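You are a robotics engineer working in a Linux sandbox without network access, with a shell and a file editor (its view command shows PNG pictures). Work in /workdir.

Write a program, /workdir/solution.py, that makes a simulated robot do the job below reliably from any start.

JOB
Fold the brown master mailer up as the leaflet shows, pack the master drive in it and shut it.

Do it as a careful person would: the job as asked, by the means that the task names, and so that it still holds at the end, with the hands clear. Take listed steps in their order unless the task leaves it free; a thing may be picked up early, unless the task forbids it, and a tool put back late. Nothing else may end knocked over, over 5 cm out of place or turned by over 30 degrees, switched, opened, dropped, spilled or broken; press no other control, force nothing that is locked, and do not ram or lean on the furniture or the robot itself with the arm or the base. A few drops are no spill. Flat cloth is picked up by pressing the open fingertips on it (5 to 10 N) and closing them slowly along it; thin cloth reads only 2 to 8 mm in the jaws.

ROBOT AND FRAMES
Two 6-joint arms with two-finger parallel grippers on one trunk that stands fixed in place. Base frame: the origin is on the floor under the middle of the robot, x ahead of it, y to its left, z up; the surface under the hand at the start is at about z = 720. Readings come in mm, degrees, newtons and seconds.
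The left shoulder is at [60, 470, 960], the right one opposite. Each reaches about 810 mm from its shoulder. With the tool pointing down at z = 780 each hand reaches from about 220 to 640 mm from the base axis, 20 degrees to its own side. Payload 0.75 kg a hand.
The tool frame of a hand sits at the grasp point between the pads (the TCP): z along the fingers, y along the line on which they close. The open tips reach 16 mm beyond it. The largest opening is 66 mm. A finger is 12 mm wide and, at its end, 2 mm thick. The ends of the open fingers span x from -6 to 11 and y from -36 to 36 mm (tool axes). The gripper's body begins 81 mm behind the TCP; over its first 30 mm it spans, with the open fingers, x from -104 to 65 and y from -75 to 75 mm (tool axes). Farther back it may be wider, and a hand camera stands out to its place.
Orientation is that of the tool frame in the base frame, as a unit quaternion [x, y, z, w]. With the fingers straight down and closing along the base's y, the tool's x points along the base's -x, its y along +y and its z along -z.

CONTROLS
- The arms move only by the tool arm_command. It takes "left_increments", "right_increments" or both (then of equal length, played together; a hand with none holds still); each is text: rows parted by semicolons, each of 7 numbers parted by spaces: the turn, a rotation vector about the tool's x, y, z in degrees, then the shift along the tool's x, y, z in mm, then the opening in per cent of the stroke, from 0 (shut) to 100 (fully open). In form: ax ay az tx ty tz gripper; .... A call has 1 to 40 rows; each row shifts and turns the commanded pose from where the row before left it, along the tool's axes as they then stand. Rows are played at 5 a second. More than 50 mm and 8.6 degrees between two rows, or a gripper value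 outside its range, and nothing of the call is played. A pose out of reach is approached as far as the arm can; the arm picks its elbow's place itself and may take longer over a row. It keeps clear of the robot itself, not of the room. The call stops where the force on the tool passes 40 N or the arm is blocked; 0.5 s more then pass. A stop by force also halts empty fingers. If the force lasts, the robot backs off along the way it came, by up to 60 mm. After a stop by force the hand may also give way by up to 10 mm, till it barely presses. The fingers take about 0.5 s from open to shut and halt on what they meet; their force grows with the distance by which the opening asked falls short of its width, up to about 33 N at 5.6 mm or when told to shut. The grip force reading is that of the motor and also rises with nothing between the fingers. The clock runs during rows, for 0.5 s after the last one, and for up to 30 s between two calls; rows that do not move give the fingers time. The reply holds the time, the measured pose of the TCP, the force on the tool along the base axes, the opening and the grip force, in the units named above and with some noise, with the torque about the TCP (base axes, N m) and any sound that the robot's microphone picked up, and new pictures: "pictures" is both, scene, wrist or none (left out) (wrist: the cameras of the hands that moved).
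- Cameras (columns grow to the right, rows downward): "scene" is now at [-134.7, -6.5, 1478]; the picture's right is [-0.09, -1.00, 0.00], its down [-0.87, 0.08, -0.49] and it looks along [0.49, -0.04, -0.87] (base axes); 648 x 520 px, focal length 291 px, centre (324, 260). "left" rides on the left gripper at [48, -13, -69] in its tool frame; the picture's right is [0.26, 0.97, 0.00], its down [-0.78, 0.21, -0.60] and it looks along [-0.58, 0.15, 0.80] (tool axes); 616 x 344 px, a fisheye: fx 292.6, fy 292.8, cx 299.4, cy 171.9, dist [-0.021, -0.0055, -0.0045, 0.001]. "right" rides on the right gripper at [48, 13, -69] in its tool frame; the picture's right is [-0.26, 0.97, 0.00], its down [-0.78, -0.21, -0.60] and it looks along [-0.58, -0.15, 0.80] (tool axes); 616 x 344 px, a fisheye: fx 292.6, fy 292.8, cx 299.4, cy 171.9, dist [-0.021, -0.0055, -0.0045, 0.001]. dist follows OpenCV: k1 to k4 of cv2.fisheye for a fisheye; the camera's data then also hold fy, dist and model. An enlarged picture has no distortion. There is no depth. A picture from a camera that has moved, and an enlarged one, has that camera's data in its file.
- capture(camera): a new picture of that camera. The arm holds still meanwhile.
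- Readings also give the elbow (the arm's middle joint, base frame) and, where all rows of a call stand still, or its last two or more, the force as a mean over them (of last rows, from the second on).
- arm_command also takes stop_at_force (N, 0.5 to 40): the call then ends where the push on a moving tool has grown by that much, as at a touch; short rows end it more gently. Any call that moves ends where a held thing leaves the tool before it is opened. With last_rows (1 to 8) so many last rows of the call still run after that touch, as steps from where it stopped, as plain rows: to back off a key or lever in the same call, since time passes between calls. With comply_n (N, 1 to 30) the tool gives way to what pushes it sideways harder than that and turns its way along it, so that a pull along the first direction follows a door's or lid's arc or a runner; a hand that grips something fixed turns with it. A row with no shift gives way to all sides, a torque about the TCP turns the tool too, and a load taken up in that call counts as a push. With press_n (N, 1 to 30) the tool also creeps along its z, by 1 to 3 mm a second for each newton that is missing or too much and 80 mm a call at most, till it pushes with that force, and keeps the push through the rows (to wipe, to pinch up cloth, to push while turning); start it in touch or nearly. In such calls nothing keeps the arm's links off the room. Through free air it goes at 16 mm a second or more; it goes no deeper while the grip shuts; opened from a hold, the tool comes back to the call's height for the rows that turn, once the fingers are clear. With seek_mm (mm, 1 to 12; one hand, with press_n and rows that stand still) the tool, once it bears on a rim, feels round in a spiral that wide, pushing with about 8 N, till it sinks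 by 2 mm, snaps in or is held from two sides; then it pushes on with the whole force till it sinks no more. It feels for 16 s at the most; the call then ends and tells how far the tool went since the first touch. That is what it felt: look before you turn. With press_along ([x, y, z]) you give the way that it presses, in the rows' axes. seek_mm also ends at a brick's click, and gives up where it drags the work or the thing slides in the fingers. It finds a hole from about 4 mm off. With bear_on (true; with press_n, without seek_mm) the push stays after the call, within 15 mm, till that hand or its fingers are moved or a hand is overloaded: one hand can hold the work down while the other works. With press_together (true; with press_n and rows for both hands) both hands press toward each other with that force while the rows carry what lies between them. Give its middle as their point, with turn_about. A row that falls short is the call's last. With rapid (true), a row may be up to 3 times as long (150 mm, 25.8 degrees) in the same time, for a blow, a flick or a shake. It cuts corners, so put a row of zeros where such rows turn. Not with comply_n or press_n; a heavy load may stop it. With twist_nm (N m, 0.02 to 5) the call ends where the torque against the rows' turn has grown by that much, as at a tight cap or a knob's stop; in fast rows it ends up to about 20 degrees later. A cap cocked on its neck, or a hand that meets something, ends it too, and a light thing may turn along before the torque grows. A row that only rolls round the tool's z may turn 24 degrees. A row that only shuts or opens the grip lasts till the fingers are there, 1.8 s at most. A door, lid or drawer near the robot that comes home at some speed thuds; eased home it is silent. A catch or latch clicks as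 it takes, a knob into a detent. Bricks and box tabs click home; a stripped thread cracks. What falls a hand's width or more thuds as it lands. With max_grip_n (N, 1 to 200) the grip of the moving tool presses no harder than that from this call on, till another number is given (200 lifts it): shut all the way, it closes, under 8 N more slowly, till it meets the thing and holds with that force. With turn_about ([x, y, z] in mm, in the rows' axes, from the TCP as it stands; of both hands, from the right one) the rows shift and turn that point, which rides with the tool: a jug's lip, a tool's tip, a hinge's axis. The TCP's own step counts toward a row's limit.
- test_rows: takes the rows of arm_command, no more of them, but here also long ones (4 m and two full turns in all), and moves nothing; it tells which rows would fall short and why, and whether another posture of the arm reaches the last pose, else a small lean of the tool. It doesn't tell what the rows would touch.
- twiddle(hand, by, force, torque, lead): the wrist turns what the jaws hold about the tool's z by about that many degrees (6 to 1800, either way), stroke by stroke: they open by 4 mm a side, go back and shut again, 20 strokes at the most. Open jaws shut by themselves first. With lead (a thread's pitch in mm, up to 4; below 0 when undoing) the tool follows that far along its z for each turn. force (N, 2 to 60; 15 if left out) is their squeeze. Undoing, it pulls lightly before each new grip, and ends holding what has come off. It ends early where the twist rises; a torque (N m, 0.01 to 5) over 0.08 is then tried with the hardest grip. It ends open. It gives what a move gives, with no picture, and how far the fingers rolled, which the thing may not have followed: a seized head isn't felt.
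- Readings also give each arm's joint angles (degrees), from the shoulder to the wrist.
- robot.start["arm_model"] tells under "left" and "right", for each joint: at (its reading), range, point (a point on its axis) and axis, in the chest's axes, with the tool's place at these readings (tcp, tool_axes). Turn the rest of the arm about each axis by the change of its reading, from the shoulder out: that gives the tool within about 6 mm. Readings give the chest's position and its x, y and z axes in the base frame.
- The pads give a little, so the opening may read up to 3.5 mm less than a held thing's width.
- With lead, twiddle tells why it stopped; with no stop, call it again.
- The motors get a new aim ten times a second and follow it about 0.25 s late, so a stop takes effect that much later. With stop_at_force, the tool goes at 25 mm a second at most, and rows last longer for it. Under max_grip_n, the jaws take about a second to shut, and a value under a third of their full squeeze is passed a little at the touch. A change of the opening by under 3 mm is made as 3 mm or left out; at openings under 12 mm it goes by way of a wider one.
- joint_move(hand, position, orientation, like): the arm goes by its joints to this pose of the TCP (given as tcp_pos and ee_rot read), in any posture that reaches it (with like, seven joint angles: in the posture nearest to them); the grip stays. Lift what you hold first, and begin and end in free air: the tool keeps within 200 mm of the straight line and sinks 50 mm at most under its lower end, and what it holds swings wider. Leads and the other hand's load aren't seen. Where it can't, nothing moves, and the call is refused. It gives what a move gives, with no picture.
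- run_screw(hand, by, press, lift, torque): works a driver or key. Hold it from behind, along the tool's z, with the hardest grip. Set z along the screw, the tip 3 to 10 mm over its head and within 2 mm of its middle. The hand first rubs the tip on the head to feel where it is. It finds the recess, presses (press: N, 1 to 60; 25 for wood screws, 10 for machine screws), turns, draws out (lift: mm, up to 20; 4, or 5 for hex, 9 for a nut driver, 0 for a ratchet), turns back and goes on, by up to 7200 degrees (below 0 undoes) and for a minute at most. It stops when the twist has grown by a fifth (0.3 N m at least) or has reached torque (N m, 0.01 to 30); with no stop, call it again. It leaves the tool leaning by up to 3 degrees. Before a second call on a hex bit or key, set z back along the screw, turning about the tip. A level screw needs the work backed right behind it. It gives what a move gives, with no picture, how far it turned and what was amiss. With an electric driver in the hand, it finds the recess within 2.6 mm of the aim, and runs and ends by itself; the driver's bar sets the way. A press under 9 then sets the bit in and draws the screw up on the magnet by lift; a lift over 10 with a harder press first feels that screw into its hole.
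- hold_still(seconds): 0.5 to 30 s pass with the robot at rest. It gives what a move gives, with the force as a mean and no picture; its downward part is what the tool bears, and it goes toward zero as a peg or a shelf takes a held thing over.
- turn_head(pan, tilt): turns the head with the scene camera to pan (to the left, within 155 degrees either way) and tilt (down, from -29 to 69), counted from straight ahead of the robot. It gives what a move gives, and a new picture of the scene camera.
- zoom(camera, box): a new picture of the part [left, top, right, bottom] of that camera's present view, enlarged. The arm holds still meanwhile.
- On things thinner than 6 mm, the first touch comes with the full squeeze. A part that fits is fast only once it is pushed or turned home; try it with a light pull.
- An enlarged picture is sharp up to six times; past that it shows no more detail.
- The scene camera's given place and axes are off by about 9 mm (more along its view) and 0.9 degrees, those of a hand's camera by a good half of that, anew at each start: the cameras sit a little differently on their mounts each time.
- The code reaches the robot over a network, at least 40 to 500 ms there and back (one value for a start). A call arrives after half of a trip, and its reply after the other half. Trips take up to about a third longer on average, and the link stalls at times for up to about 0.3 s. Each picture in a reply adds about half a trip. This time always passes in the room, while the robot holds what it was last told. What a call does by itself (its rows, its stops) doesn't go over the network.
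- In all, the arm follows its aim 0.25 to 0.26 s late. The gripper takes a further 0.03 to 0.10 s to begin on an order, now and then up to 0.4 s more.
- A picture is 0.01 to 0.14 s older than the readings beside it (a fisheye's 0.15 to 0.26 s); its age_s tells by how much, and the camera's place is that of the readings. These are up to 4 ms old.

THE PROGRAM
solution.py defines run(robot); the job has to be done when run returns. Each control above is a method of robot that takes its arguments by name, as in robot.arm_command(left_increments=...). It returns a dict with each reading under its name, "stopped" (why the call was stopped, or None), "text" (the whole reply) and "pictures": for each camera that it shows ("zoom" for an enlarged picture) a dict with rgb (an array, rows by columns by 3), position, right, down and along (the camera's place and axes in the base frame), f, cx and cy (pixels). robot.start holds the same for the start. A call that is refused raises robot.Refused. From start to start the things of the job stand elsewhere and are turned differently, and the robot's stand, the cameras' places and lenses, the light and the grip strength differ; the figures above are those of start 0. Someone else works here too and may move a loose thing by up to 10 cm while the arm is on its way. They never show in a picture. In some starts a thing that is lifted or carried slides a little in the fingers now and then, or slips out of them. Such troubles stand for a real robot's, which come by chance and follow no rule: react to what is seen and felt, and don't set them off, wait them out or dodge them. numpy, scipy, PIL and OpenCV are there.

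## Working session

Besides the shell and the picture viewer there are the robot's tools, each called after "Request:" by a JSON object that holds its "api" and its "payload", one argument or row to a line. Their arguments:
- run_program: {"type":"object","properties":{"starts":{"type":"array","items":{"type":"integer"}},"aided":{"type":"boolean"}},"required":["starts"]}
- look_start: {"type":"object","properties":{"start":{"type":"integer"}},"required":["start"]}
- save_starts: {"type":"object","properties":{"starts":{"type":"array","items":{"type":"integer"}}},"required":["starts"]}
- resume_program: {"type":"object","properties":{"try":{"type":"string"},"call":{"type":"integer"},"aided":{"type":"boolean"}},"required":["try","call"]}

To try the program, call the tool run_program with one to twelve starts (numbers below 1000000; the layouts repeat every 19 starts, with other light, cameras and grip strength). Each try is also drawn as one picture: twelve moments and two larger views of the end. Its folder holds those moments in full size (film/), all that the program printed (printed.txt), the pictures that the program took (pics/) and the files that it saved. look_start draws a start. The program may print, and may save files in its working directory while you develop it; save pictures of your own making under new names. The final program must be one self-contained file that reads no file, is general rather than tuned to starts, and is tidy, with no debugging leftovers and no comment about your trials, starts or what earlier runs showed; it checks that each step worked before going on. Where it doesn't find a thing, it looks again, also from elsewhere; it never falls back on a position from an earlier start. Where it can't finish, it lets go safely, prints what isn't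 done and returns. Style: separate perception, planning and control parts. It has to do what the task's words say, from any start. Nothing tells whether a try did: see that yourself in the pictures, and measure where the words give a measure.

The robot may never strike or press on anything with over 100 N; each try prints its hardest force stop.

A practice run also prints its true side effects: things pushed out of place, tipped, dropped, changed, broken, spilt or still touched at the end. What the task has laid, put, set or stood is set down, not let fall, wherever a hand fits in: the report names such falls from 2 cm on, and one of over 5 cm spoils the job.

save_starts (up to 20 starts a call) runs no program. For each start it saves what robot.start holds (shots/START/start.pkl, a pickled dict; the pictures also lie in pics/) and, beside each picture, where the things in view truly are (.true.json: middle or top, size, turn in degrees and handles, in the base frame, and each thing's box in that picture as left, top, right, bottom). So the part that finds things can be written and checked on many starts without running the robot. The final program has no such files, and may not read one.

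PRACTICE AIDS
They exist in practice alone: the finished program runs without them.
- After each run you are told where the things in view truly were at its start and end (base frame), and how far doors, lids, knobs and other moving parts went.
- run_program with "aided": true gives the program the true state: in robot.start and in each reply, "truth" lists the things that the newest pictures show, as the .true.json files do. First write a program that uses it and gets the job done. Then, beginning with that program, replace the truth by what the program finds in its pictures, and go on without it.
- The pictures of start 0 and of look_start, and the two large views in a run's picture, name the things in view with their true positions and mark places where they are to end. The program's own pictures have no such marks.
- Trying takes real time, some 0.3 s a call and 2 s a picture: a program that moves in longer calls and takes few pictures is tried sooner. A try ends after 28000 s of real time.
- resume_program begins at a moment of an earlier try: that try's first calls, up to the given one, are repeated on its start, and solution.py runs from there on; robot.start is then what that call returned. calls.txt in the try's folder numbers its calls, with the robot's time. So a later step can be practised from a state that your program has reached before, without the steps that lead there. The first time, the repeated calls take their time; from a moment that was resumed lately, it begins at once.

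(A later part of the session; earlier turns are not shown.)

```bash
cd /workdir; cat src/a_math.py src/b_model.py src/c_arm.py
```

```text
"""Fold the roll-end mailer, pack the drive in it and shut it.

Parts: geometry and models, perception, planning (tool paths) and control.
Lengths are in mm, angles in degrees and forces in newtons.
"""
import cv2
import numpy as np
from scipy.optimize import least_squares
from scipy.spatial.transform import Rotation

# ======================================================================
# Geometry
# ======================================================================

TABLE_Z = 720.0


def sind(a):
    return np.sin(np.radians(a))


def cosd(a):
    return np.cos(np.radians(a))


def unit(v):
    v = np.asarray(v, float)
    return v / np.linalg.norm(v)


def at_most(v, length):
    return v * length / max(length, np.linalg.norm(v))


def cross(a, b):
    return np.array([a[1] * b[2] - a[2] * b[1], a[2] * b[0] - a[0] * b[2], a[0] * b[1] - a[1] * b[0]])


def wrap(angle, period=360.0):
    return (angle + period / 2) % period - period / 2


def frame(rot=np.eye(3), pos=(0, 0, 0)):
    out = np.eye(4)
    out[:3, :3], out[:3, 3] = rot, pos
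    return out


def shift(*pos):
    return frame(pos=pos)


def turn(axis, angle, about=(0, 0, 0)):
    """Turn by an angle about a unit axis through a point."""
    x, y, z = axis
    skew = np.array([[0, -z, y], [z, 0, -x], [-y, x, 0]], float)
    rot = np.eye(3) + sind(angle) * skew + (1 - cosd(angle)) * skew @ skew
    return frame(rot, about - rot @ about)


def inverse(pose):
    return frame(pose[:3, :3].T, -pose[:3, :3].T @ pose[:3, 3])


def apply(pose, points):
    return np.asarray(points, float) @ pose[:3, :3].T + pose[:3, 3]


def rotvec(rot):
    return np.degrees(Rotation.from_matrix(rot).as_rotvec())


def spin(vector):
    return Rotation.from_rotvec(np.radians(vector)).as_matrix()


def on_table(x, y, yaw):
    return shift(x, y, TABLE_Z) @ turn((0, 0, 1), yaw)


def yaw_of(pose):
    return np.degrees(np.arctan2(pose[1, 0], pose[0, 0]))


# ======================================================================
# The mailer: u runs to the right, v towards the lid, z up from the table
# ======================================================================

CARD = 3.0
MID = CARD / 2
HALF_LENGTH, HALF_WIDTH, WALL = 88.3, 56.5, 53.0
LID_HINGE, TUCK_HINGE, TUCK_END = 109.6, 219.2, 266.0
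EAR_HINGE, WING_HINGE, WING_EDGE, SIDE_EDGE = 84.8, 77.0, 119.5, 197.0
TOP_HINGE, INNER_HINGE = 141.2, 148.1
LEFT, RIGHT = -1, 1


def mirrored(outline):
    return [(-u, v) for u, v in reversed(outline)]


def whole(half):
    return half + mirrored(half)


def make_panels():
    """Panel name -> (parent, point on its crease, outward direction, outline in the flat blank)."""
    panels = {
        "base": (None, None, None, whole([(88.3, -56.5), (88.3, 56.5)])),
        "front": ("base", (0, -HALF_WIDTH), (0, -1),
                  whole([(0.1, -99), (5, -100.5), (8.6, -104), (10.2, -109.5), (84.8, -109.5), (84.8, -56.5)])),
        "back": ("base", (0, HALF_WIDTH), (0, 1), whole([(84.8, 56.5), (84.8, 109.6)])),
        "lid": ("back", (0, LID_HINGE), (0, 1), whole([(77, 109.6), (77, 219.2)])),
        "tuck": ("lid", (0, TUCK_HINGE), (0, 1),
                 whole([(71.5, 219.2), (71.5, 245), (69, 254), (62, 262), (52, 266)])),
    }
    ear = [(84.8, 59.6), (132, 59.6), (135.6, 63), (135.6, 91.5), (111, 105.8), (84.8, 107.5)]
    right_half = {
        "back ear": ("back", EAR_HINGE, ear),
        "front ear": ("front", EAR_HINGE, [(u, -v) for u, v in reversed(ear)]),
        "outer": ("base", HALF_LENGTH, [(88.3, -58), (141.2, -58), (141.2, 58), (88.3, 58)]),
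        "top": ("outer", TOP_HINGE, [(141.2, -54.5), (148.1, -54.5), (148.1, 54.5), (141.2, 54.5)]),
        "inner": ("top", INNER_HINGE, [(148.1, -54.5), (197, -51.3), (197, -41), (200, -39), (200, -21), (197, -19),
                                       (197, 19), (200, 21), (200, 39), (197, 41), (197, 51.3), (148.1, 54.5)]),
        "wing": ("lid", WING_HINGE, [(77, 113), (88, 114.5), (101, 128), (111, 142.5), (119.5, 158.5),
                                     (119.5, 198), (77, 213)]),
    }
    for side in (LEFT, RIGHT):
        for name, (parent, hinge, outline) in right_half.items():
            parent = (parent, side) if parent in right_half else parent
            panels[name, side] = (parent, (side * hinge, 0), (side, 0), outline if side > 0 else mirrored(outline))
    return panels


PANELS = make_panels()


def panel_pose(name, angles):
    """Takes points of the flat blank to where they lie at these crease angles."""
    parent, hinge, outward, _ = PANELS[name]
    if parent is None:
        return np.eye(4)
    fold = turn((outward[1], -outward[0], 0), angles.get(name, 0.0), np.array([*hinge, MID]))
    return panel_pose(parent, angles) @ fold


def panel_point(name, angles, u, v, z=0.0):
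    return apply(panel_pose(name, angles), (u, v, z))


# ======================================================================
# The arms
# ======================================================================

HAND = {LEFT: "left", RIGHT: "right"}
TIP = np.array([3.0, 0.0, 16.0])
STROKE = 66.0
JOINTS = [0, 1, 3, 4, 5, 6]
STIFFNESS = np.radians([80, 265, 227, 60, 100, 30]) * 1000  # N mm per degree


class Kinematics:
    """Forward and inverse kinematics of one arm, from the robot's own arm model."""

    def __init__(self, model, chest):
        self.home = np.array(model["at"])[JOINTS]
        self.points = np.array(model["point"])[JOINTS] + chest
        self.axes = np.array([unit(model["axis"][j]) for j in JOINTS])
        self.limits = np.array(model["range"])[JOINTS]
        left, _, right = np.linalg.svd(np.array(model["tool_axes"]).T)
        self.tool = frame(left @ right, np.array(model["tcp"]) + chest)

    def chain(self, q):
        """The tool's pose, and each joint's axis and a point on it."""
        pose, axes, points = np.eye(4), [], []
        for axis, point, angle in zip(self.axes, self.points, q - self.home):
            axes.append(pose[:3, :3] @ axis)
            points.append(apply(pose, point))
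            pose = pose @ turn(axis, angle, point)
        return pose @ self.tool, np.array(axes), np.array(points)

    def solve(self, goal, q):
        """Joint angles for a tool pose, next to q, and the distance by which they miss it."""
        q = np.array(q, float)
        for _ in range(60):
            pose, axes, points = self.chain(q)
            error = np.r_[goal[:3, 3] - pose[:3, 3], 200 * np.radians(rotvec(goal[:3, :3] @ pose[:3, :3].T))]
            if np.abs(error).max() < 0.01:
                break
            jacobian = np.vstack([np.cross(axes, pose[:3, 3] - points).T, 200 * axes.T])
            step = np.degrees(np.linalg.solve(jacobian.T @ jacobian + 4 * np.eye(6), jacobian.T @ error))
            q += step * min(1.0, 17 / np.abs(step).max())
        return q, np.abs(error).max()

    def droop(self, q):
        """Per joint: how far it sags under the arm's weight, and half the width of its friction band."""
        pose, axes, points = self.chain(q)
        mass = [0.7 * points[4] + 0.3 * pose[:3, 3] if j < 3 else pose[:3, 3] for j in range(6)]
        lever = np.array([cross(mass[j] - points[j], (0, 0, -1)) @ axes[j] for j in range(6)])
        sag = np.array([0, lever[1] / 453, lever[2] / 541, 0.04 + 0.0038 * lever[3], -0.03, 0.04])
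        band = np.array([0.13, abs(lever[1]) / 579, abs(lever[2]) / 541, 0.32, 0.22, 0.22])
        return sag, band

    def give(self, q, force, at):
        """How far each joint gives way when a point of the tool pushes with this force."""
        pose, axes, points = self.chain(q)
        return np.cross(axes, apply(pose, at) - points) @ force / STIFFNESS
```

```bash
cd /workdir; cat src/e_plan.py src/f_rig.py dev/harness.py
```

```text
# ======================================================================
# Planning: fingertip paths in the mailer's frame
# ======================================================================


class Way:
    """A waypoint: a frame at the fingertip, the opening, which finger is meant and the force it is to exert."""

    def __init__(self, pose, gap=0.0, offset=0.0, force=(0, 0, 0)):
        self.pose, self.gap, self.offset, self.force = pose, gap, offset, np.asarray(force, float)

    @property
    def tip(self):
        return self.pose[:3, 3]

    @property
    def contact(self):
        return TIP + (0, self.offset, 0)

    @property
    def tcp(self):
        return self.pose @ shift(*-self.contact)

    def seen_from(self, pose):
        return Way(pose @ self.pose, self.gap, self.offset, pose[:3, :3] @ self.force)

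    def but(self, by=(0, 0, 0), back=0.0, gap=None, force=(0, 0, 0)):
        """The same waypoint, shifted, drawn back along the fingers or with another opening or force."""
        pose = shift(*by) @ self.pose @ shift(0, 0, -back)
        return Way(pose, self.gap if gap is None else gap, self.offset, force)

    def towards(self, other, part):
        rot = self.pose[:3, :3] @ spin(part * rotvec(self.pose[:3, :3].T @ other.pose[:3, :3]))
        mix = [a + (b - a) * part for a, b in ((self.tip, other.tip), (self.gap, other.gap),
                                               (self.offset, other.offset), (self.force, other.force))]
        return Way(frame(rot, mix[0]), *mix[1:])


def way(side, tip, out=0.0, back=0.0, roll=0.0, gap=0.0, finger=(0, 0), force=(0, 0, 0)):
    """A waypoint for the hand of one side.

    The hand leans `out` to its own side and `back` towards the lid. At roll 0 the fingers close along u; roll 90
    turns the bulky side of the hand towards the other hand. `finger`, a direction, puts the fingertip
    on that side at `tip`, not the middle between the two.
    """
    along = -unit((side * np.tan(np.radians(out)), np.tan(np.radians(back)), 1))
    x = np.array([side * sind(roll), -cosd(roll), 0])
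    x = unit(x - along * (x @ along))
    pose = frame(np.column_stack([x, cross(along, x), along]), tip)
    return Way(pose, gap, np.sign(pose[:2, 1] @ finger) * (gap / 2 + 1), force)


def steps(first, last, size):
    return np.linspace(first, last, max(1, int(np.ceil(abs(last - first) / size))) + 1)


# ======================================================================
# Control
# ======================================================================


class Trouble(Exception):
    """A step could not be done."""


class Arm:
    """Turns waypoints into rows, making up for the joints' sag, friction and softness."""

    def __init__(self, side, reading):
        self.name = HAND[side]
        self.model = Kinematics(reading["arm_model"][self.name], np.array([0, 0, reading["chest position"][2]]))
        self.rub = np.zeros(6)
        self.take_over(reading, STROKE)

    def measured(self, reading):
        return frame(Rotation.from_quat(reading[self.name + "_ee_rot"]).as_matrix(), reading[self.name + "_tcp_pos"])

    def take_over(self, reading, gap):
        """Go on from where the arm has come to rest."""
        self.command = self.measured(reading)
        self.way = Way(self.command @ shift(*TIP), gap)
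        self.q = self.model.solve(self.command, np.array(reading[self.name + "_joint angles"])[JOINTS])[0]

    def spread(self, ways, speed):
        """Fill in waypoints, one for each row."""
        filled, last = [], self.way
        for goal in ways:
            length = max(np.linalg.norm(goal.tip - last.tip), np.linalg.norm(goal.tcp[:3, 3] - last.tcp[:3, 3]) / 2)
            angle = np.linalg.norm(rotvec(last.pose[:3, :3].T @ goal.pose[:3, :3]))
            count = int(np.ceil(max(5 * length / speed, angle / 6.5, np.linalg.norm(goal.force - last.force) / 3,
                                    abs(goal.gap - last.gap) / 22, 0.5)))
            filled += [last.towards(goal, (i + 1) / count) for i in range(count)]
            last = goal
        return filled

    def joints_for(self, goal, q):
        q, miss = self.model.solve(goal.tcp, q)
        low, high = self.model.limits.T
        return q, miss < 0.5 and q[2] > 8 and (q > low + 2).all() and (q < high - 2).all()

    def swing(self, goal):
        """Waypoints of a move by the joints, for big turns of the wrist."""
        for roll in (0, 120, -120):
            q = self.joints_for(goal, (40, 35, 85, 20, 65, roll))[0]
            q, fits = self.joints_for(goal, np.r_[q[:5], wrap(q[5])])
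            if fits and q[4] > 0:
                break
        ways = []
        for part in steps(0, 1, 6 / max(6, np.abs(q - self.q).max()))[1:]:
            between = self.way.but().towards(goal, part)
            between.pose = self.model.chain(self.q + (q - self.q) * part)[0] @ shift(*between.contact)
            ways.append(between)
        return ways

    def rows(self, ways):
        rows = []
        for goal in ways:
            q, fits = self.joints_for(goal, self.q)
            if not fits:
                raise Trouble(f"the {self.name} hand cannot reach {goal.tip.round()} {q.round()}")
            self.rub = np.clip(self.rub + (q - self.q) / 0.08, -1, 1)
            sag, band = self.model.droop(q)
            aim = self.model.chain(q - sag + band * self.rub + self.model.give(q, goal.force, goal.contact))[0]
            step = inverse(self.command) @ aim
            twist, move = at_most(rotvec(step[:3, :3]), 8.5), at_most(step[:3, 3], 49.5)
            rows.append([*twist, *move, np.clip(100 * goal.gap / STROKE, 0, 100)])
            self.q, self.way, self.command = q, goal, self.command @ frame(spin(twist), move)
        return "; ".join(" ".join(f"{value:.4f}" for value in row) for row in rows)


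class Rig:
    """Both arms. Waypoints are given in a work frame, mostly the mailer's."""

    def __init__(self, robot):
        self.robot, self.reading = robot, robot.start
        self.arms = {side: Arm(side, robot.start) for side in HAND}
        self.work = np.eye(4)

    def reset(self, side):
        """Make the commanded pose known by a joint move to where the hand is meant to be."""
        arm = self.arms[side]
        pose = arm.way.tcp
        self.reading = self.robot.joint_move(hand=arm.name, position=pose[:3, 3].tolist(),
                                             orientation=Rotation.from_matrix(pose[:3, :3]).as_quat().tolist())
        arm.command = pose

    def way(self, side):
        return self.arms[side].way.seen_from(inverse(self.work))

    def tip(self, side):
        arm = self.arms[side]
        return apply(inverse(self.work) @ arm.measured(self.reading), arm.way.contact)

    def force(self, side):
        """The force that the hand exerts."""
        return -self.work[:3, :3].T @ self.reading[HAND[side] + "_wrist_force"]

    def opening(self, side):
        return self.reading[HAND[side] + "_opening"]

    def wait(self, seconds):
        self.reading = self.robot.hold_still(seconds=seconds)

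    def go(self, side, *ways, speed=120, **options):
        return self.together({side: ways}, speed, **options)

    def local(self, ways):
        return [w.seen_from(inverse(self.work)) for w in ways]

    def spread(self, side, ways, speed):
        return self.local(self.arms[side].spread([w.seen_from(self.work) for w in ways], speed))

    def swing(self, goals):
        """Move by the joints, through free air."""
        return self.together({side: self.local(self.arms[side].swing(goal.seen_from(self.work)))
                              for side, goal in goals.items()}, 200)

    def together(self, paths, speed=120, **options):
        """Move along waypoints; false if the robot stopped on the way."""
        paths = {side: self.arms[side].spread([w.seen_from(self.work) for w in ways], speed)
                 for side, ways in paths.items()}
        count = max(map(len, paths.values()))
        for first in range(0, count, 40):
            rows = {}
            for side, ways in paths.items():
                part = [ways[min(i, len(ways) - 1)] for i in range(first, min(count, first + 40))]
                rows[HAND[side] + "_increments"] = self.arms[side].rows(part)
            self.reading = self.robot.arm_command(pictures="none", **rows, **options)
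            if self.reading["stopped"] or "out of reach" in self.reading["text"]:
                for side in paths:
                    self.arms[side].take_over(self.reading, self.arms[side].way.gap)
                    self.reset(side)
                return False
        return True

# ---- development harness: logging, truth-based eyes, record/resume ----
import sys, pickle, time, glob
np.set_printoptions(precision=1,suppress=True,linewidth=220)
_TN={'front':'front wall','back':'back wall','lid':'lid','tuck':'tuck flap','front ear':'front ear','back ear':'back ear','outer':'outer wall','top':'wall top','inner':'inner wall','wing':'lid wing'}
_AB={'front':'F','back':'B','lid':'lid','tuck':'tuck','front ear':'fe','back ear':'be','outer':'o','top':'t','inner':'i','wing':'w'}
def _tn(n): return 'brown master mailer '+(_TN[n] if isinstance(n,str) else HAND[n[1]]+' '+_TN[n[0]])
def ab(n): return _AB[n] if isinstance(n,str) else HAND[n[1]][0]+_AB[n[0]]
def true_angles(r):
    T={x['name']:x for x in r.get('truth',[])}
    return {n:T[_tn(n)]['now'] for n in PANELS if n!='base' and _tn(n) in T}
def true_drive(r):
    for x in r.get('truth',[]):
        if x['name']=='master drive': return x
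def true_pose(r,known={}):
    T={x['name']:x for x in r.get('truth',[])}; A={**known,**true_angles(r)}; P=[];Q=[]; b=T.get('brown master mailer')
    if b: P.append((0,0)); Q.append(b['centre'][:2])
    for n,(par,p,_,_) in PANELS.items():
        if par is None or _tn(n) not in T or n[0]=='wing': continue
        q=par; ok=True
        while q!='base': ok&=q in A; q=PANELS[q][0]
        if ok: P.append(panel_point(par,A,p[0],{'back ear':83.5,'front ear':-83.5}.get(n[0],p[1]),MID)[:2]); Q.append(T[_tn(n)]['pivot'][:2])
    if len(P)<2 and not b: return None
    P=np.array(P,float);Q=np.array(Q,float); p=P-P.mean(0); q=Q-Q.mean(0); y=np.radians(b['yaw']) if b else 0; w=3e3 if b else 0
    yaw=np.degrees(np.arctan2((p[:,0]*q[:,1]-p[:,1]*q[:,0]).sum()+w*np.sin(y),(p*q).sum()+w*np.cos(y)))
    return on_table(*(Q.mean(0)-turn((0,0,1),yaw)[:2,:2]@P.mean(0)),yaw)
OUT=[]; FINE=False; ECHO=False; T00=time.time(); RESUME=None
def say(*a):
    OUT.append(' '.join(str(x) for x in a))
    if ECHO: print(OUT[-1])
    else: open('out.txt','w').write('\n'.join(OUT)+'\n')
class Rec:
    def __init__(s,robot):
        s._r=robot; s.Refused=robot.Refused; s._old=[]; s.rig=None; s.A={}; s.shown={}; s.P=None; s.ptxt=''
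        if RESUME and not ECHO: s._old=pickle.load(open(glob.glob('/workdir/runs/'+RESUME[0]+'*/rec.pkl')[0],'rb'))[:RESUME[1]+1]
        s.start=s._old[0][2] if s._old else robot.start; s._log=[('start',{},s.start)]
    def note(s,i,name,kw,r):
        f=sys._getframe(2)
        while f.f_code.co_name in ('go','swing','together','wait','look','picture','<lambda>'): f=f.f_back
        s.A.update(true_angles(r)); P=true_pose(r,s.A); s.P=s.P if P is None else P; t='%d %.0f %s'%(i,r.get('time',0),f.f_code.co_name if name=='arm_command' else name[:4])
        if s.P is not None:
            b=[x for x in r.get('truth',[]) if x['name']=='brown master mailer']
            p=' (%.0f %.0f %.0f%s)'%(s.P[0,3],s.P[1,3],yaw_of(s.P),' t%g'%b[0]['tilt'] if b and b[0]['tilt'] else '')
            if p!=s.ptxt: t+=p; s.ptxt=p
        for n,a in s.A.items():
            if abs(a-s.shown.get(n,0))>=1.5: t+=' %s=%.0f'%(ab(n),a); s.shown[n]=a
        for sd,h in HAND.items():
            if s.rig and h+'_increments' in kw:
                arm=s.rig.arms[sd]; M=arm.measured(r); I=inverse(s.rig.work if s.P is None else s.P); v=lambda x:' '.join(('%.1f' if FINE else '%.0f')%(a+1e-9) for a in x).replace('-0 ','0 ')
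                t+=' |%s %s e %s F %s o%.0f'%(h[0],v(apply(I@M,arm.way.contact)),v(I[:3,:3]@(apply(M,arm.way.contact)-arm.way.tip)),v(-I[:3,:3]@r[h+'_wrist_force']),r[h+'_opening'])
        x=' '.join(l for l in r.get('text','').split('\n') if not l.startswith(('left_','right_','chest','head','time','left joints allow','right joints allow','stops so far','taken')))
        say(t,'' if 'of its own' in x else x[:200])
    def __getattr__(s,name):
        def f(**kw):
            i=len(s._log)
            if i<len(s._old):
                assert s._old[i][0]==name,(i,name,s._old[i][0]); r=s._old[i][2]
                if s._old[i][1]!=kw: say('!! differs',i)
            else:
                try: r=getattr(s._r,name)(**kw)
                except s.Refused as e: r=dict(refused=str(e))
            s._log.append((name,kw,r))
            if 'refused' in r: say('REFUSED',r['refused']); raise s.Refused(r['refused'])
            s.note(i,name,kw,r); return r
        return f
class TruthEyes:
    def __init__(s,rig): s.rig=rig; s.R=rig.robot; s.angles={}; s.n=0
    def look(s,pic=True):
        r=s.R.capture(camera='scene') if pic else s.R._log[-1][2]
        if pic: s.cam=r['pictures']['scene']
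        s.angles=dict(s.R.A); s.rig.work=s.R.P; d=true_drive(r)
        if d: s.drive=on_table(*d['centre'][:2],d['yaw'])
    def snap(s,w=200):
        if ECHO: return
        c=s.cam; p=apply(s.rig.work,(0,0,50))-c['position']; u=np.array([p@c['right'],p@c['down']])/(p@c['along'])*c['f']+(c['cx'],c['cy']); w=w*c['f']/np.linalg.norm(p)
        s.R.zoom(camera='scene',box=[int(u[0]-w),int(u[1]-w*.8),int(u[0]+w),int(u[1]+w*.8)])
def run(robot):
    R=Rec(robot)
    try: main(R)
    except (Trouble,AssertionError) as e: say('TROUBLE',e)
    finally:
        if not ECHO: pickle.dump(R._log,open('rec.pkl','wb'))
```

```bash
cd /workdir; cat dev/sk.py dev/x.py
```

```text
class P: pre=60; stop=0; fh=110; fo=40; ftop=148; chunk2=100; tilt=10; keys=[(12, 10, 10, 40, 0, 0, 1), (27, 14, 14, 30, 0, 0, 2), (52, 20, 20, 14, -8, 0, 3), (80, 25, 25, 5, -24, 0, 4),(96, 32, 32, 4, -26, 62, 5), (96, 48, 48, 5, -26, 62, 7), (90, 65, 65, 8, -26, 46, 7)]; counter=.6; chunk=100; v=142; psi=18; twist=0; hold=(76,-97); hb=-16; roll=0; lid=8; top=155
class Job:
    def __init__(self, robot):
        self.rig = Rig(robot); robot.rig = self.rig
        self.eyes = TruthEyes(self.rig)
        for side in HAND:
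            self.rig.reset(side)

    def hold(self, side, u, v, force=18, out=40, back=0, roll=90, via=()):
        rig = self.rig
        spot = way(side, (u, v, 3.5), out, back, roll)
        rig.go(side, *via, spot.but(by=(0, 0, 18)))
        rig.go(side, spot, spot.but(force=(0, 0, -force)), speed=30)

    def unhold(self, side, *ways):
        here = self.rig.way(side)
        self.rig.go(side, here.but(), here.but(by=(0, 0, 5)), here.but(by=(0, 0, 20)), *ways)

    def pry(self, side, edge, outward, radius, push, top=54, length=0, **lean):
        """Lift a flat flap: a fingertip on the table presses against its edge and takes it up by friction."""
        rig = self.rig
        edge, outward, up = np.array([*edge, 0.0]), np.array([*outward, 0.0]), np.array([0, 0, 1.0])
        def at(away, z, force=(0, 0, 0)):
            return way(side, edge + away * outward + z * up, gap=STROKE, force=force, finger=outward[:2], **lean)
        def stroke(top, inset):
            path = [at(-inset, floor, -2 * outward - 4 * up), at(-inset, floor, -0.6 * push * outward - 3 * up), at(-inset, floor, -push * outward - up)]
            for a in steps(2, top, 4):
                r = radius - inset - np.interp(a, (28, 60), (0, 8))
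                along, across = outward * cosd(a) + up * sind(a), up * cosd(a) - outward * sind(a)
                force = -(np.interp(a, (32, 60), (push, 5)) if length else np.interp(a, (10, 36, 60), (push, 6, 3))) * along + (np.interp(a, (0, 12, 30), (.3, 1.1, 1.9)) * length / radius if length else np.interp(a, (0, 40), (0, 130 / radius))) * across
                path.append(at(r * cosd(a) - radius, floor + r * sind(a), force))
            return path
        rig.go(side, at(5, 60), at(5, 15))
        rig.go(side, at(5, 0), at(5, -1, -5 * up), speed=25)
        floor = rig.tip(side)[2]
        holder = rig.way(-side)
        first = stroke(32, 0.5)
        line = holder.tip - edge; line[2] = 0
        aside = line / -(line @ outward) + outward
        for path in (first + [first[-1].but(), at(3, 16), at(5, floor + 2)], stroke(top, 2)):
            path = rig.spread(side, path, 18)
            if length:
                path = [w.but(force=w.force - (w.force @ outward) * aside) for w in path]
            counter = [holder.but(force=holder.force - (.7 if length else .6) * w.force * (1, 1, 0)) for w in path]
            for i in range(0,len(path),P.chunk):
                rig.together({side: path[i:i+P.chunk], -side: counter[i:i+P.chunk]})
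        return floor

    def back_wall(self):
        rig, eyes = self.rig, self.eyes
        eyes.look()
        rig.swing({LEFT: way(LEFT, (-125, 176, 100), 20, -10, gap=STROKE, finger=(-1, 0)), RIGHT: way(RIGHT, (58, 170, 100), 40, -15, 90)})
        self.hold(RIGHT, 58, 170, 19, back=-15)
        eyes.look(False)
        self.pry(LEFT, (-WING_EDGE, 176), (-1, 0), 42.5, 14, out=20)
        assert rig.robot.A['wing', LEFT] > 20
        under = lambda u, z, out=54: way(LEFT, (u, P.v, z), out, 10, 180, STROKE, (-1, 0))
        rig.go(LEFT, way(LEFT, (-130, 176, 25), 20, gap=STROKE, finger=(-1, 0)), way(LEFT, (-140, 176, 60), 20, gap=STROKE),
               way(LEFT, (-150, 170, 60), 25, 0, -90, STROKE), under(-140, 40, 40), under(-130, 12), speed=120)
        self.unhold(RIGHT)
        self.hold(RIGHT, 62, -30, 16, out=42, back=-10)
        eyes.look(False)
        rig.go(LEFT, under(-122, 3), under(-96, 3), speed=40)
        def wing(back, bend, lid=None, force=0, gap=0, twist=0):
            lid = min(10, back / 3) if lid is None else lid
            pose = panel_pose(("wing", LEFT), {"back": back, "lid": lid, ("wing", LEFT): bend})
            pinch = Way(frame(np.array([[0, 0, 1], [-1, 0, 0], [0, -1, 0.]]), (-88, P.v, MID)) @ turn((0, 1, 0), P.psi) @ turn((0, 0, 1), 180 + twist), gap, force=(0, 0, force))
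            return pinch.seen_from(pose)
        rig.go(LEFT, *[rig.way(LEFT).towards(wing(4, 38, 3), s) for s in steps(.125, 1, .125)], wing(4, 38, 3), wing(4, 38, 3))
        bend = lambda a: np.interp(a, (0, 50, 90, 140), (38, 30, 0, -38))
        rig.go(LEFT, *[wing(a, bend(a), force=2) for a in steps(8, 85, 7)], *[wing(a, bend(a), 0) for a in steps(80, 50, 10)], speed=70)
        self.unhold(RIGHT)
        eyes.look(False)
        goal = on_table(384, rig.work[1, 3], -90)
        held, aside = rig.way(LEFT), rig.way(RIGHT)
        rig.work = goal
        rig.together({LEFT: [held], RIGHT: [aside]}, speed=40)
        eyes.look(False)
        self.hold(RIGHT, *P.hold, 24, out=42, back=P.hb, roll=P.roll)
        rig.go(LEFT, *[wing(a, bend(a), P.lid, force=3.5, twist=P.twist) for a in steps(60, P.top, 7)], speed=70)
        rig.wait(8)
        eyes.snap()
        rig.go(LEFT, *[wing(a, bend(a), 0) for a in steps(P.top, 92, 10)], *[wing(92, 0, -a, force=a / 9) for a in steps(0, 42, 7)],
               wing(86, 0, -8), speed=70)
        self.unhold(RIGHT)
        eyes.look(False)
        self.hold(RIGHT, 70, -72, 20, out=40, back=-16, roll=0)
        def tipped(a, pull=0):
            tip = turn((1, 0, 0), a, np.array([0, -HALF_WIDTH, MID]))
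            return wing(86 - a / 6, 0, -8).but(force=(0, 0, pull)).seen_from(tip)
        rig.go(LEFT, *[tipped(a, 3) for a in steps(0, P.pre, 6)], speed=60)
        rig.wait(2)
        eyes.snap()
        rig.go(LEFT, *[tipped(a) for a in steps(P.pre, 22, 8)], speed=80)
        rig.go(LEFT, tipped(22).but(gap=40), tipped(22).but(gap=40, back=50))
        here = rig.way(RIGHT)
        rig.go(RIGHT, here.but(), here.but(by=(0, 0, 14)), speed=12)
        rig.go(RIGHT, here.but(by=(10, 0, 50)), way(RIGHT, (135, -60, 70), 40, -10, 0))
        eyes.look()

    def front_wall(self):
        rig, eyes = self.rig, self.eyes
        lean = dict(out=5, back=-14, roll=-80)
        self.hold(RIGHT, P.fh, 9, 20, out=P.fo, back=0, roll=0)
        eyes.look(False)
        rig.swing({LEFT: way(LEFT, (-100, -50, 130), 10, -10, -80, STROKE)})
        rig.go(LEFT, way(LEFT, (64, -80, 110), gap=STROKE, **lean), speed=200)
        def push(a, r, force=0):
            pose = panel_pose("front", {"front": a})
            lean.update(back=np.interp(a, (60, 130), (-14, -22)), out=np.interp(a, (56, 110), (5, 10)), finger=(0, -1))
            return way(LEFT, apply(pose, (64, -HALF_WIDTH - r, -1)), gap=np.interp(a, (90, 150), (STROKE, 46)), force=(pose[:3, 2] + (.4 * pose[1, 2], 0, 0)) * force, **lean)
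        low = way(LEFT, (64, -120, 5), gap=STROKE, finger=(0, -1), **lean)
        rig.go(LEFT, low.but(by=(0, 0, 70)), low)
        rig.go(LEFT, *[push(a, np.interp(a, (8, 40, 80), (49, 44, 38)), np.interp(a, (8, 30, 120, 150), (0, 4, 6, 10))) for a in steps(8, P.ftop, 8)], speed=40)
        rig.wait(8)
        eyes.snap()
        rig.go(LEFT, *[push(a, 38, max(0, (a - 90) / 9)) for a in steps(145, 75, 10)], push(75, 38).but(by=(0, -5, 60)), speed=60)
        self.unhold(RIGHT)
        assert [x for x in rig.reading['truth'] if x['name'] == 'brown master mailer'][0]['tilt'] < 2
        eyes.look()

    def park(self, side):
        return way(side, (side * 190, -30, 130), 30, 0, 0)

    def grab(self, side):
        """Hold the box by its front wall."""
        rig = self.rig
        at = lambda z, gap, force=0: way(side, (side * 40, -HALF_WIDTH, z), 25, 0, -90, gap, force=(0, 0, -force))
        rig.swing({side: at(110, 40).but(by=(side * 50, -10, 0)), -side: self.park(-side)})
        rig.go(side, at(75, 40), at(34, 40), at(34, 0), at(34, 0), at(34, 0, 5), speed=80)
        self.eyes.look(False)

    def let_go(self, side):
        here = self.rig.way(side)
        self.rig.go(side, here.but(), here.but(gap=36), here.but(gap=36), here.but(by=(0, 0, 50), gap=36), here.but(by=(side * 50, -10, 80), gap=36))

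    def ear(self, side, end):
        """end: -1 for the front ear, 1 for the back one."""
        rig = self.rig
        def at(a, z=26, r=37):
            radial, normal = np.array([side * cosd(a), -end * sind(a)]), np.array([-side * sind(a), -end * cosd(a)])
            u, v = (side * EAR_HINGE, end * HALF_WIDTH) + r * radial - (MID + np.hypot(2 * sind(a), 6 * cosd(a))) * normal
            return way(side, (u, v, z), 50, np.interp(a, (90, 165), (0, 16)) if end < 0 else -np.interp(a, (0, 55, 165), (0, 14, 16)))
        rig.go(side, at(-42, 75, 45), at(-42, 26, 42), speed=150)
        last = at(168).but(force=(0, 3 * end, 0))
        rig.go(side, *[at(a) for a in steps(-25, 160, 10)], last, last, last, speed=70)
        rig.go(side, *[at(a) for a in steps(160, 70, 15)], at(70, 70, 45), speed=120)

    def straighten(self, side):
        rig = self.rig
        def at(back, u=96):
            spot = panel_point("lid", {"back": back, "lid": rig.robot.A['lid']}, side * u, 165, -14)
            return way(side, spot, 55, 0, 0)
        rig.go(side, at(85, 160), at(62, 150), at(62), speed=150)
        rig.go(side, at(80), at(95), speed=50)
        rig.go(side, at(80), at(80, 170), speed=150)

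    def side_wall(self, side):
        rig, eyes = self.rig, self.eyes
        def at(o, t, i, out, back, gap, force=0, r=31):
            pose = panel_pose(("inner", side), {("outer", side): o, ("top", side): t, ("inner", side): i})
            tip = apply(pose, (side * (INNER_HINGE + r), -8, -1))
            if o + t + i < 95:
                tip = apply(pose, (side * SIDE_EDGE, -8, 0)) - (0, 0, 49 - r)
            return way(side, tip, out, back, 0, gap, (-side, 0), pose[:3, 2] * force)
        held = rig.way(-side)
        tilt = lambda a: held.but(by=(0, 0, a / 3)).seen_from(turn((0, -side, 0), a, np.array([-side * HALF_LENGTH, 0, 0])))
        low = lambda u, z: way(side, (side * u, -8, z), 40)
        rig.go(side, low(SIDE_EDGE + 12, 70), low(SIDE_EDGE + 12, 9))
        rig.go(-side, tilt(0), tilt(P.tilt), speed=30)
        rig.go(side, low(SIDE_EDGE - 18, 9), speed=60)
        rig.together({-side: rig.spread(-side, [tilt(0), held], 12), side: rig.spread(side, [low(SIDE_EDGE - 20, 16)], 8)})
        keys = np.array(P.keys)
        path = rig.spread(side, [at(*[np.interp(s, range(len(keys)), col) for col in keys.T]) for s in steps(0, len(keys) - 1, .25)], 45)
        for i in range(0,len(path),P.chunk2):
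            rig.go(side, *path[i:i+P.chunk2])
        if getattr(P,'exp',0): return P.exp(self, side, at)
        eyes.snap()
        close = []
        for a in steps(65, 90, 5):
            inner = at(90, a, a, 0, 0, 0).tip
            out = np.interp(a, (65, 90), (8, 0))
            gap = (HALF_LENGTH + MID - side * inner[0] - 1) / cosd(out)
            close.append(at(90, a, a, out, -26, gap))
        rig.go(side, *close, speed=20)
        last = way(side, (side * (HALF_LENGTH - 3.5), -8, 26), 0, -26, 0, 0)
        rig.go(side, last, last, last)
        eyes.snap()
        rig.go(side, last.but(gap=30), last.but(gap=30), last.but(gap=30, back=60))
        eyes.look()

    def body(self):
        self.grab(RIGHT)
        self.ear(LEFT, -1); self.ear(LEFT, 1)
        self.eyes.look()
        self.let_go(RIGHT)
        self.grab(LEFT)
        self.ear(RIGHT, -1); self.ear(RIGHT, 1)
        self.eyes.look()
        self.straighten(RIGHT)
        self.side_wall(RIGHT)
        self.let_go(LEFT)
        self.grab(RIGHT)
        self.side_wall(LEFT)
        self.let_go(RIGHT)
def roll_in(J, side, at):
    rig=J.rig
    if side==RIGHT:
        held={s:[rig.way(s).but(force=rig.way(s).force*(s==side)*.5)] for s in HAND}
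        rig.work=on_table(376,40,-90)
        rig.together(held,speed=50)
        rig.go(-side, held[-side][0].but(force=(0,0,-5)))
    def pinch(gap, z, out=0):
        return way(side, (side*(HALF_LENGTH+MID+1), -8, z), out, -26, 0, gap, (side,0))
    rig.go(side, pinch(40,30,6), pinch(28,31,6), pinch(16,32,6), pinch(0,32,6), pinch(0,32,6), speed=20)
    for up, down in ((12,-14),(10,-18)):
        rig.go(side, pinch(0,31,up), pinch(0,31,up), pinch(0,30,down), pinch(0,30,down), speed=25)
        if 'click' in rig.reading['text']: break
    last=pinch(0,30,down)
    rig.go(side, last.but(gap=30), last.but(gap=30), last.but(gap=30, back=60))
    J.eyes.look()
P.exp=roll_in
P.wout=28; P.wfold=105; P.wv=178; P.wdwell=2; P.tlid=-80; P.ttuck=120; P.troll=90; P.tout=25
def wing(self, side):
    rig=self.rig; A=self.eyes.angles
    upright=panel_pose('lid',{'back':90,'lid':A['lid']+A['back']-90})@inverse(panel_pose('lid',{'back':90}))
    def at(u, n, gap, finger=(0,0), fold=0, back=0):
        spot=way(side,(side*(WING_HINGE+u), HALF_WIDTH-n, P.wv-LID_HINGE+WALL+MID), P.wout, 0, 90, gap, finger).but(back=back)
        return spot.seen_from(upright@turn((0,0,-side),fold,np.array([side*WING_HINGE,HALF_WIDTH,0])))
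    rig.swing({side: at(50,0,STROKE,back=60)})
    rig.go(side, at(22,0,STROKE,back=40), at(22,0,STROKE), at(22,0,0), at(22,0,0), speed=90)
    rig.go(side, *[at(22,0,0,fold=a) for a in steps(0,P.wfold,8)], speed=90)
    rig.wait(1)
    rig.go(side, *[at(22,0,0,fold=a) for a in steps(P.wfold,60,10)], at(22,0,30,fold=60), at(22,0,30,fold=60,back=50), at(40,0,STROKE,back=50), at(45,0,STROKE), speed=120)
    F=(0,-1)
    rig.go(side, at(10,0,STROKE), at(-14,0,STROKE), at(-22,0,46), at(-24,0,24), at(-24,0,0), at(-24,0,0), speed=40)
    rig.wait(P.wdwell)
    rig.go(side, at(-24,0,STROKE), at(-24,0,STROKE), at(10,0,STROKE), at(45,0,STROKE,back=20), speed=60)
    self.eyes.look()
def tuck(self, side=RIGHT):
    rig=self.rig; A=self.eyes.angles; lid0=A['lid']+A['back']-90
    def at(lid,tuck,gap=0,back=0):
        pose=panel_pose('tuck',{'back':90,'lid':lid,'tuck':tuck})@inverse(panel_pose('tuck',{'back':90}))
        return way(side,(side*30,HALF_WIDTH,WALL+MID+TUCK_HINGE-LID_HINGE+20),P.tout,0,P.troll,gap).but(back=back).seen_from(pose)
    rig.swing({side: at(lid0,0,STROKE,60).but(by=(side*60,0,0))})
    rig.go(side, at(lid0,0,STROKE,50), at(lid0,0,STROKE), at(lid0,0), at(lid0,0), speed=80)
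    rig.go(side, *[at(lid0+(P.tlid-lid0)*s, P.ttuck*s) for s in steps(0,1,.08)], speed=70)
    rig.wait(4)
    self.eyes.snap()
    rig.go(side, *[at(P.tlid+(-45-P.tlid)*s, P.ttuck+(68-P.ttuck)*s) for s in steps(0,1,.2)], at(-45,68,40), at(-45,68,40,60), speed=70)
    self.eyes.look()
def pack(self):
    rig=self.rig; box=rig.work; side=RIGHT
    D=self.eyes.drive; yaw=90+wrap(yaw_of(D)-90,180)
    here=rig.way(LEFT)
    rig.together({side:[rig.way(side).but(by=(90,-30,20))], LEFT:[here.but(), here.but(gap=30), here.but(gap=30), here.but(gap=30,back=40), here.but(by=(-60,0,0),gap=30,back=60), self.park(LEFT)]})
    self.eyes.look(); box=rig.work
    rig.work=on_table(*D[:2,3],yaw)
    at=lambda z,gap,v=0,out=12: way(side,(0,v,z),out,0,-90,gap)
    rig.swing({side: at(100,STROKE)})
    rig.go(side, at(35,STROKE)); rig.go(side, at(6,STROKE), at(6,0), at(6,0), speed=60)
    rig.go(side, at(20,0), at(100,0))
    rig.work=box
    rig.swing({side: at(100,0,-8,12).but(by=(170,0,0))})
    rig.go(side, at(100,0,-8,12), at(75,0,2,12), speed=100)
    rig.go(side, at(26,0,2,12), speed=60)
    rig.go(side, at(8,0,2,12), at(8,0,2,12).but(force=(0,0,-4)), speed=20)
    rig.go(side, at(8,62,2,12), at(8,62,2,12), at(30,62,2,12), at(70,50,-2,16), at(110,0,-20,25), at(130,0,-20,35).but(by=(150,0,0)), speed=80)
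    self.eyes.look()
P.cr=33; P.ct=116; P.cl=76
P.r1=26
def lower_lid(self):
    rig=self.rig; side=RIGHT; A=self.eyes.angles; lid0,t0=A['lid']+A['back']-90,A['tuck']
    def at(lid,off=0,force=0):
        pose=panel_pose('tuck',{'back':90,'lid':lid,'tuck':t0+4})
        slope=lid+t0
        return way(side, apply(pose,(0,TUCK_HINGE+P.r1,-np.interp(slope,(20,70),(6,3))-off)), np.interp(lid,(-35,40),(45,25)), np.interp(slope,(20,140),(4,-10)), 90, force=pose[:3,2]*force)
    rig.swing({side: at(lid0,15).but(by=(130,-40,10))})
    rig.go(side, at(lid0,15).but(by=(70,0,10)), at(lid0,15))
    path=[at(a,0,1) for a in steps(lid0,68,6)]
    for i in range(0,len(path),2):
        rig.go(side,*path[i:i+2],speed=60)
        if i in (4,8): self.eyes.snap(200)
    rig.wait(3)
    rig.go(side, at(55), at(38), at(38,25), at(38,35).but(by=(170,0,0)), speed=90)
    self.eyes.look(); self.eyes.snap(150)
P.s1=47; P.cout=22
def shut(self):
    rig=self.rig; side=RIGHT; A=self.eyes.angles; lid0=A['lid']+A['back']-90; t0=A['tuck']
    def at(lid,tuck,press=0,push=0):
        angles={'back':90,'lid':lid,'tuck':tuck}
        rear=panel_point('lid',angles,0,TUCK_HINGE-P.s1); front=panel_point('tuck',angles,0,TUCK_HINGE+P.cr)
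        span=rear-front
        return way(side,(rear+front)/2,P.cout,-np.degrees(np.arctan2(span[2],span[1])),90,min(STROKE,np.linalg.norm(span)-1)).but(back=2,force=(0,push,-press))
    stop=lambda v,z,u=0: way(LEFT,(u,HALF_WIDTH+v,z),42,30,90)
    rig.swing({LEFT: stop(15,90,-170)})
    rig.go(LEFT, stop(25,70,-100), stop(25,30), stop(22,8))
    rig.go(LEFT, stop(-2,7), stop(-2,2), stop(-2,2).but(force=(0,0,-14)), speed=25)
    self.eyes.look(False)
    first=at(lid0,t0)
    rig.swing({side: first.but(by=(60,0,0),back=40)})
    rig.go(side, first.but(back=20))
    path=[first, at(lid0+4,t0+6,2), at(50,90,3,2), at(54,P.ct,3,5), at(54,P.ct,3,5), at(62,P.ct,3,5), at(70,P.ct-2,3,5)]
    for i in range(0,len(path),P.chunk4): rig.go(side,*path[i:i+P.chunk4],speed=25)
    self.eyes.snap(150)
    def top(lid,back,press,up=0):
        return way(side,panel_point('lid',{'back':90,'lid':lid},0,TUCK_HINGE-P.s1,-2-up),P.cout,back,90,STROKE,(0,1),(0,0,-press))
    path=[top(72,-16,4),top(80,-5,6),top(90,0,10)]
    for i in range(0,len(path),P.chunk4): rig.go(side,*path[i:i+P.chunk4],speed=25)
    rig.wait(4)
    rig.go(side, top(90,0,0,5), speed=20)
    here=rig.way(LEFT)
    rig.together({side:[top(90,0,0,70), top(90,0,0,90).but(by=(170,0,0))], LEFT:[here.but(),here.but(by=(0,15,10)),here.but(by=(0,20,80)),here.but(by=(-170,0,110))]})
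    rig.wait(5)
    self.eyes.look(); self.eyes.snap(120)
def close(self):
    lower_lid(self); shut(self)
P.chunk4=1
P.chunk3=3
Job.wing=wing; Job.tuck=tuck; Job.pack=pack; Job.close=close
def rest(self):
    self.grab(RIGHT); self.ear(LEFT, -1); self.ear(LEFT, 1); self.eyes.look(); self.let_go(RIGHT)
    self.grab(LEFT); self.ear(RIGHT, -1); self.ear(RIGHT, 1); self.eyes.look()
    self.straighten(RIGHT); self.side_wall(RIGHT); self.let_go(LEFT)
    P.keys=[k[:6]+(min(k[6],4),) for k in P.keys]
    self.grab(RIGHT); self.side_wall(LEFT)
    self.finish()
def grab_side(self, side):
    rig=self.rig
    at=lambda gap,back=0,force=0: way(side,(side*85,-5,37),0,-37,0,gap,force=(0,0,-force)).but(back=back)
    rig.go(side, way(side,(side*150,-40,150),20,-20,45,40))
    rig.go(side, at(40,60), at(40), at(0), at(0), speed=90)
    self.let_go(-side)
    rig.swing({-side: self.park(-side)})
    self.eyes.look(False)
    held=rig.way(side)
    rig.work=on_table(376,40,-90)
    rig.go(side, held, held.but(force=(0,0,-5)), speed=50)
    self.eyes.look()
Job.grab_side=grab_side
def finish(self):
    self.wing(LEFT); self.grab_side(LEFT); self.wing(RIGHT); self.tuck(); self.pack(); self.close()
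Job.rest=rest; Job.finish=finish
TRAY={'front':90,'back':90,**{(k,s):90 for k in ('front ear','back ear','outer','top','inner') for s in (-1,1)}}
P.proll=90
P.stages=[(32,84,3),(42,98,4.5),(52,113,6),(54,114,6),(62,114,6),(70,111,6)]
PACKED={**TRAY,'lid':-38,'tuck':66,('wing',1):103,('wing',-1):101}
```

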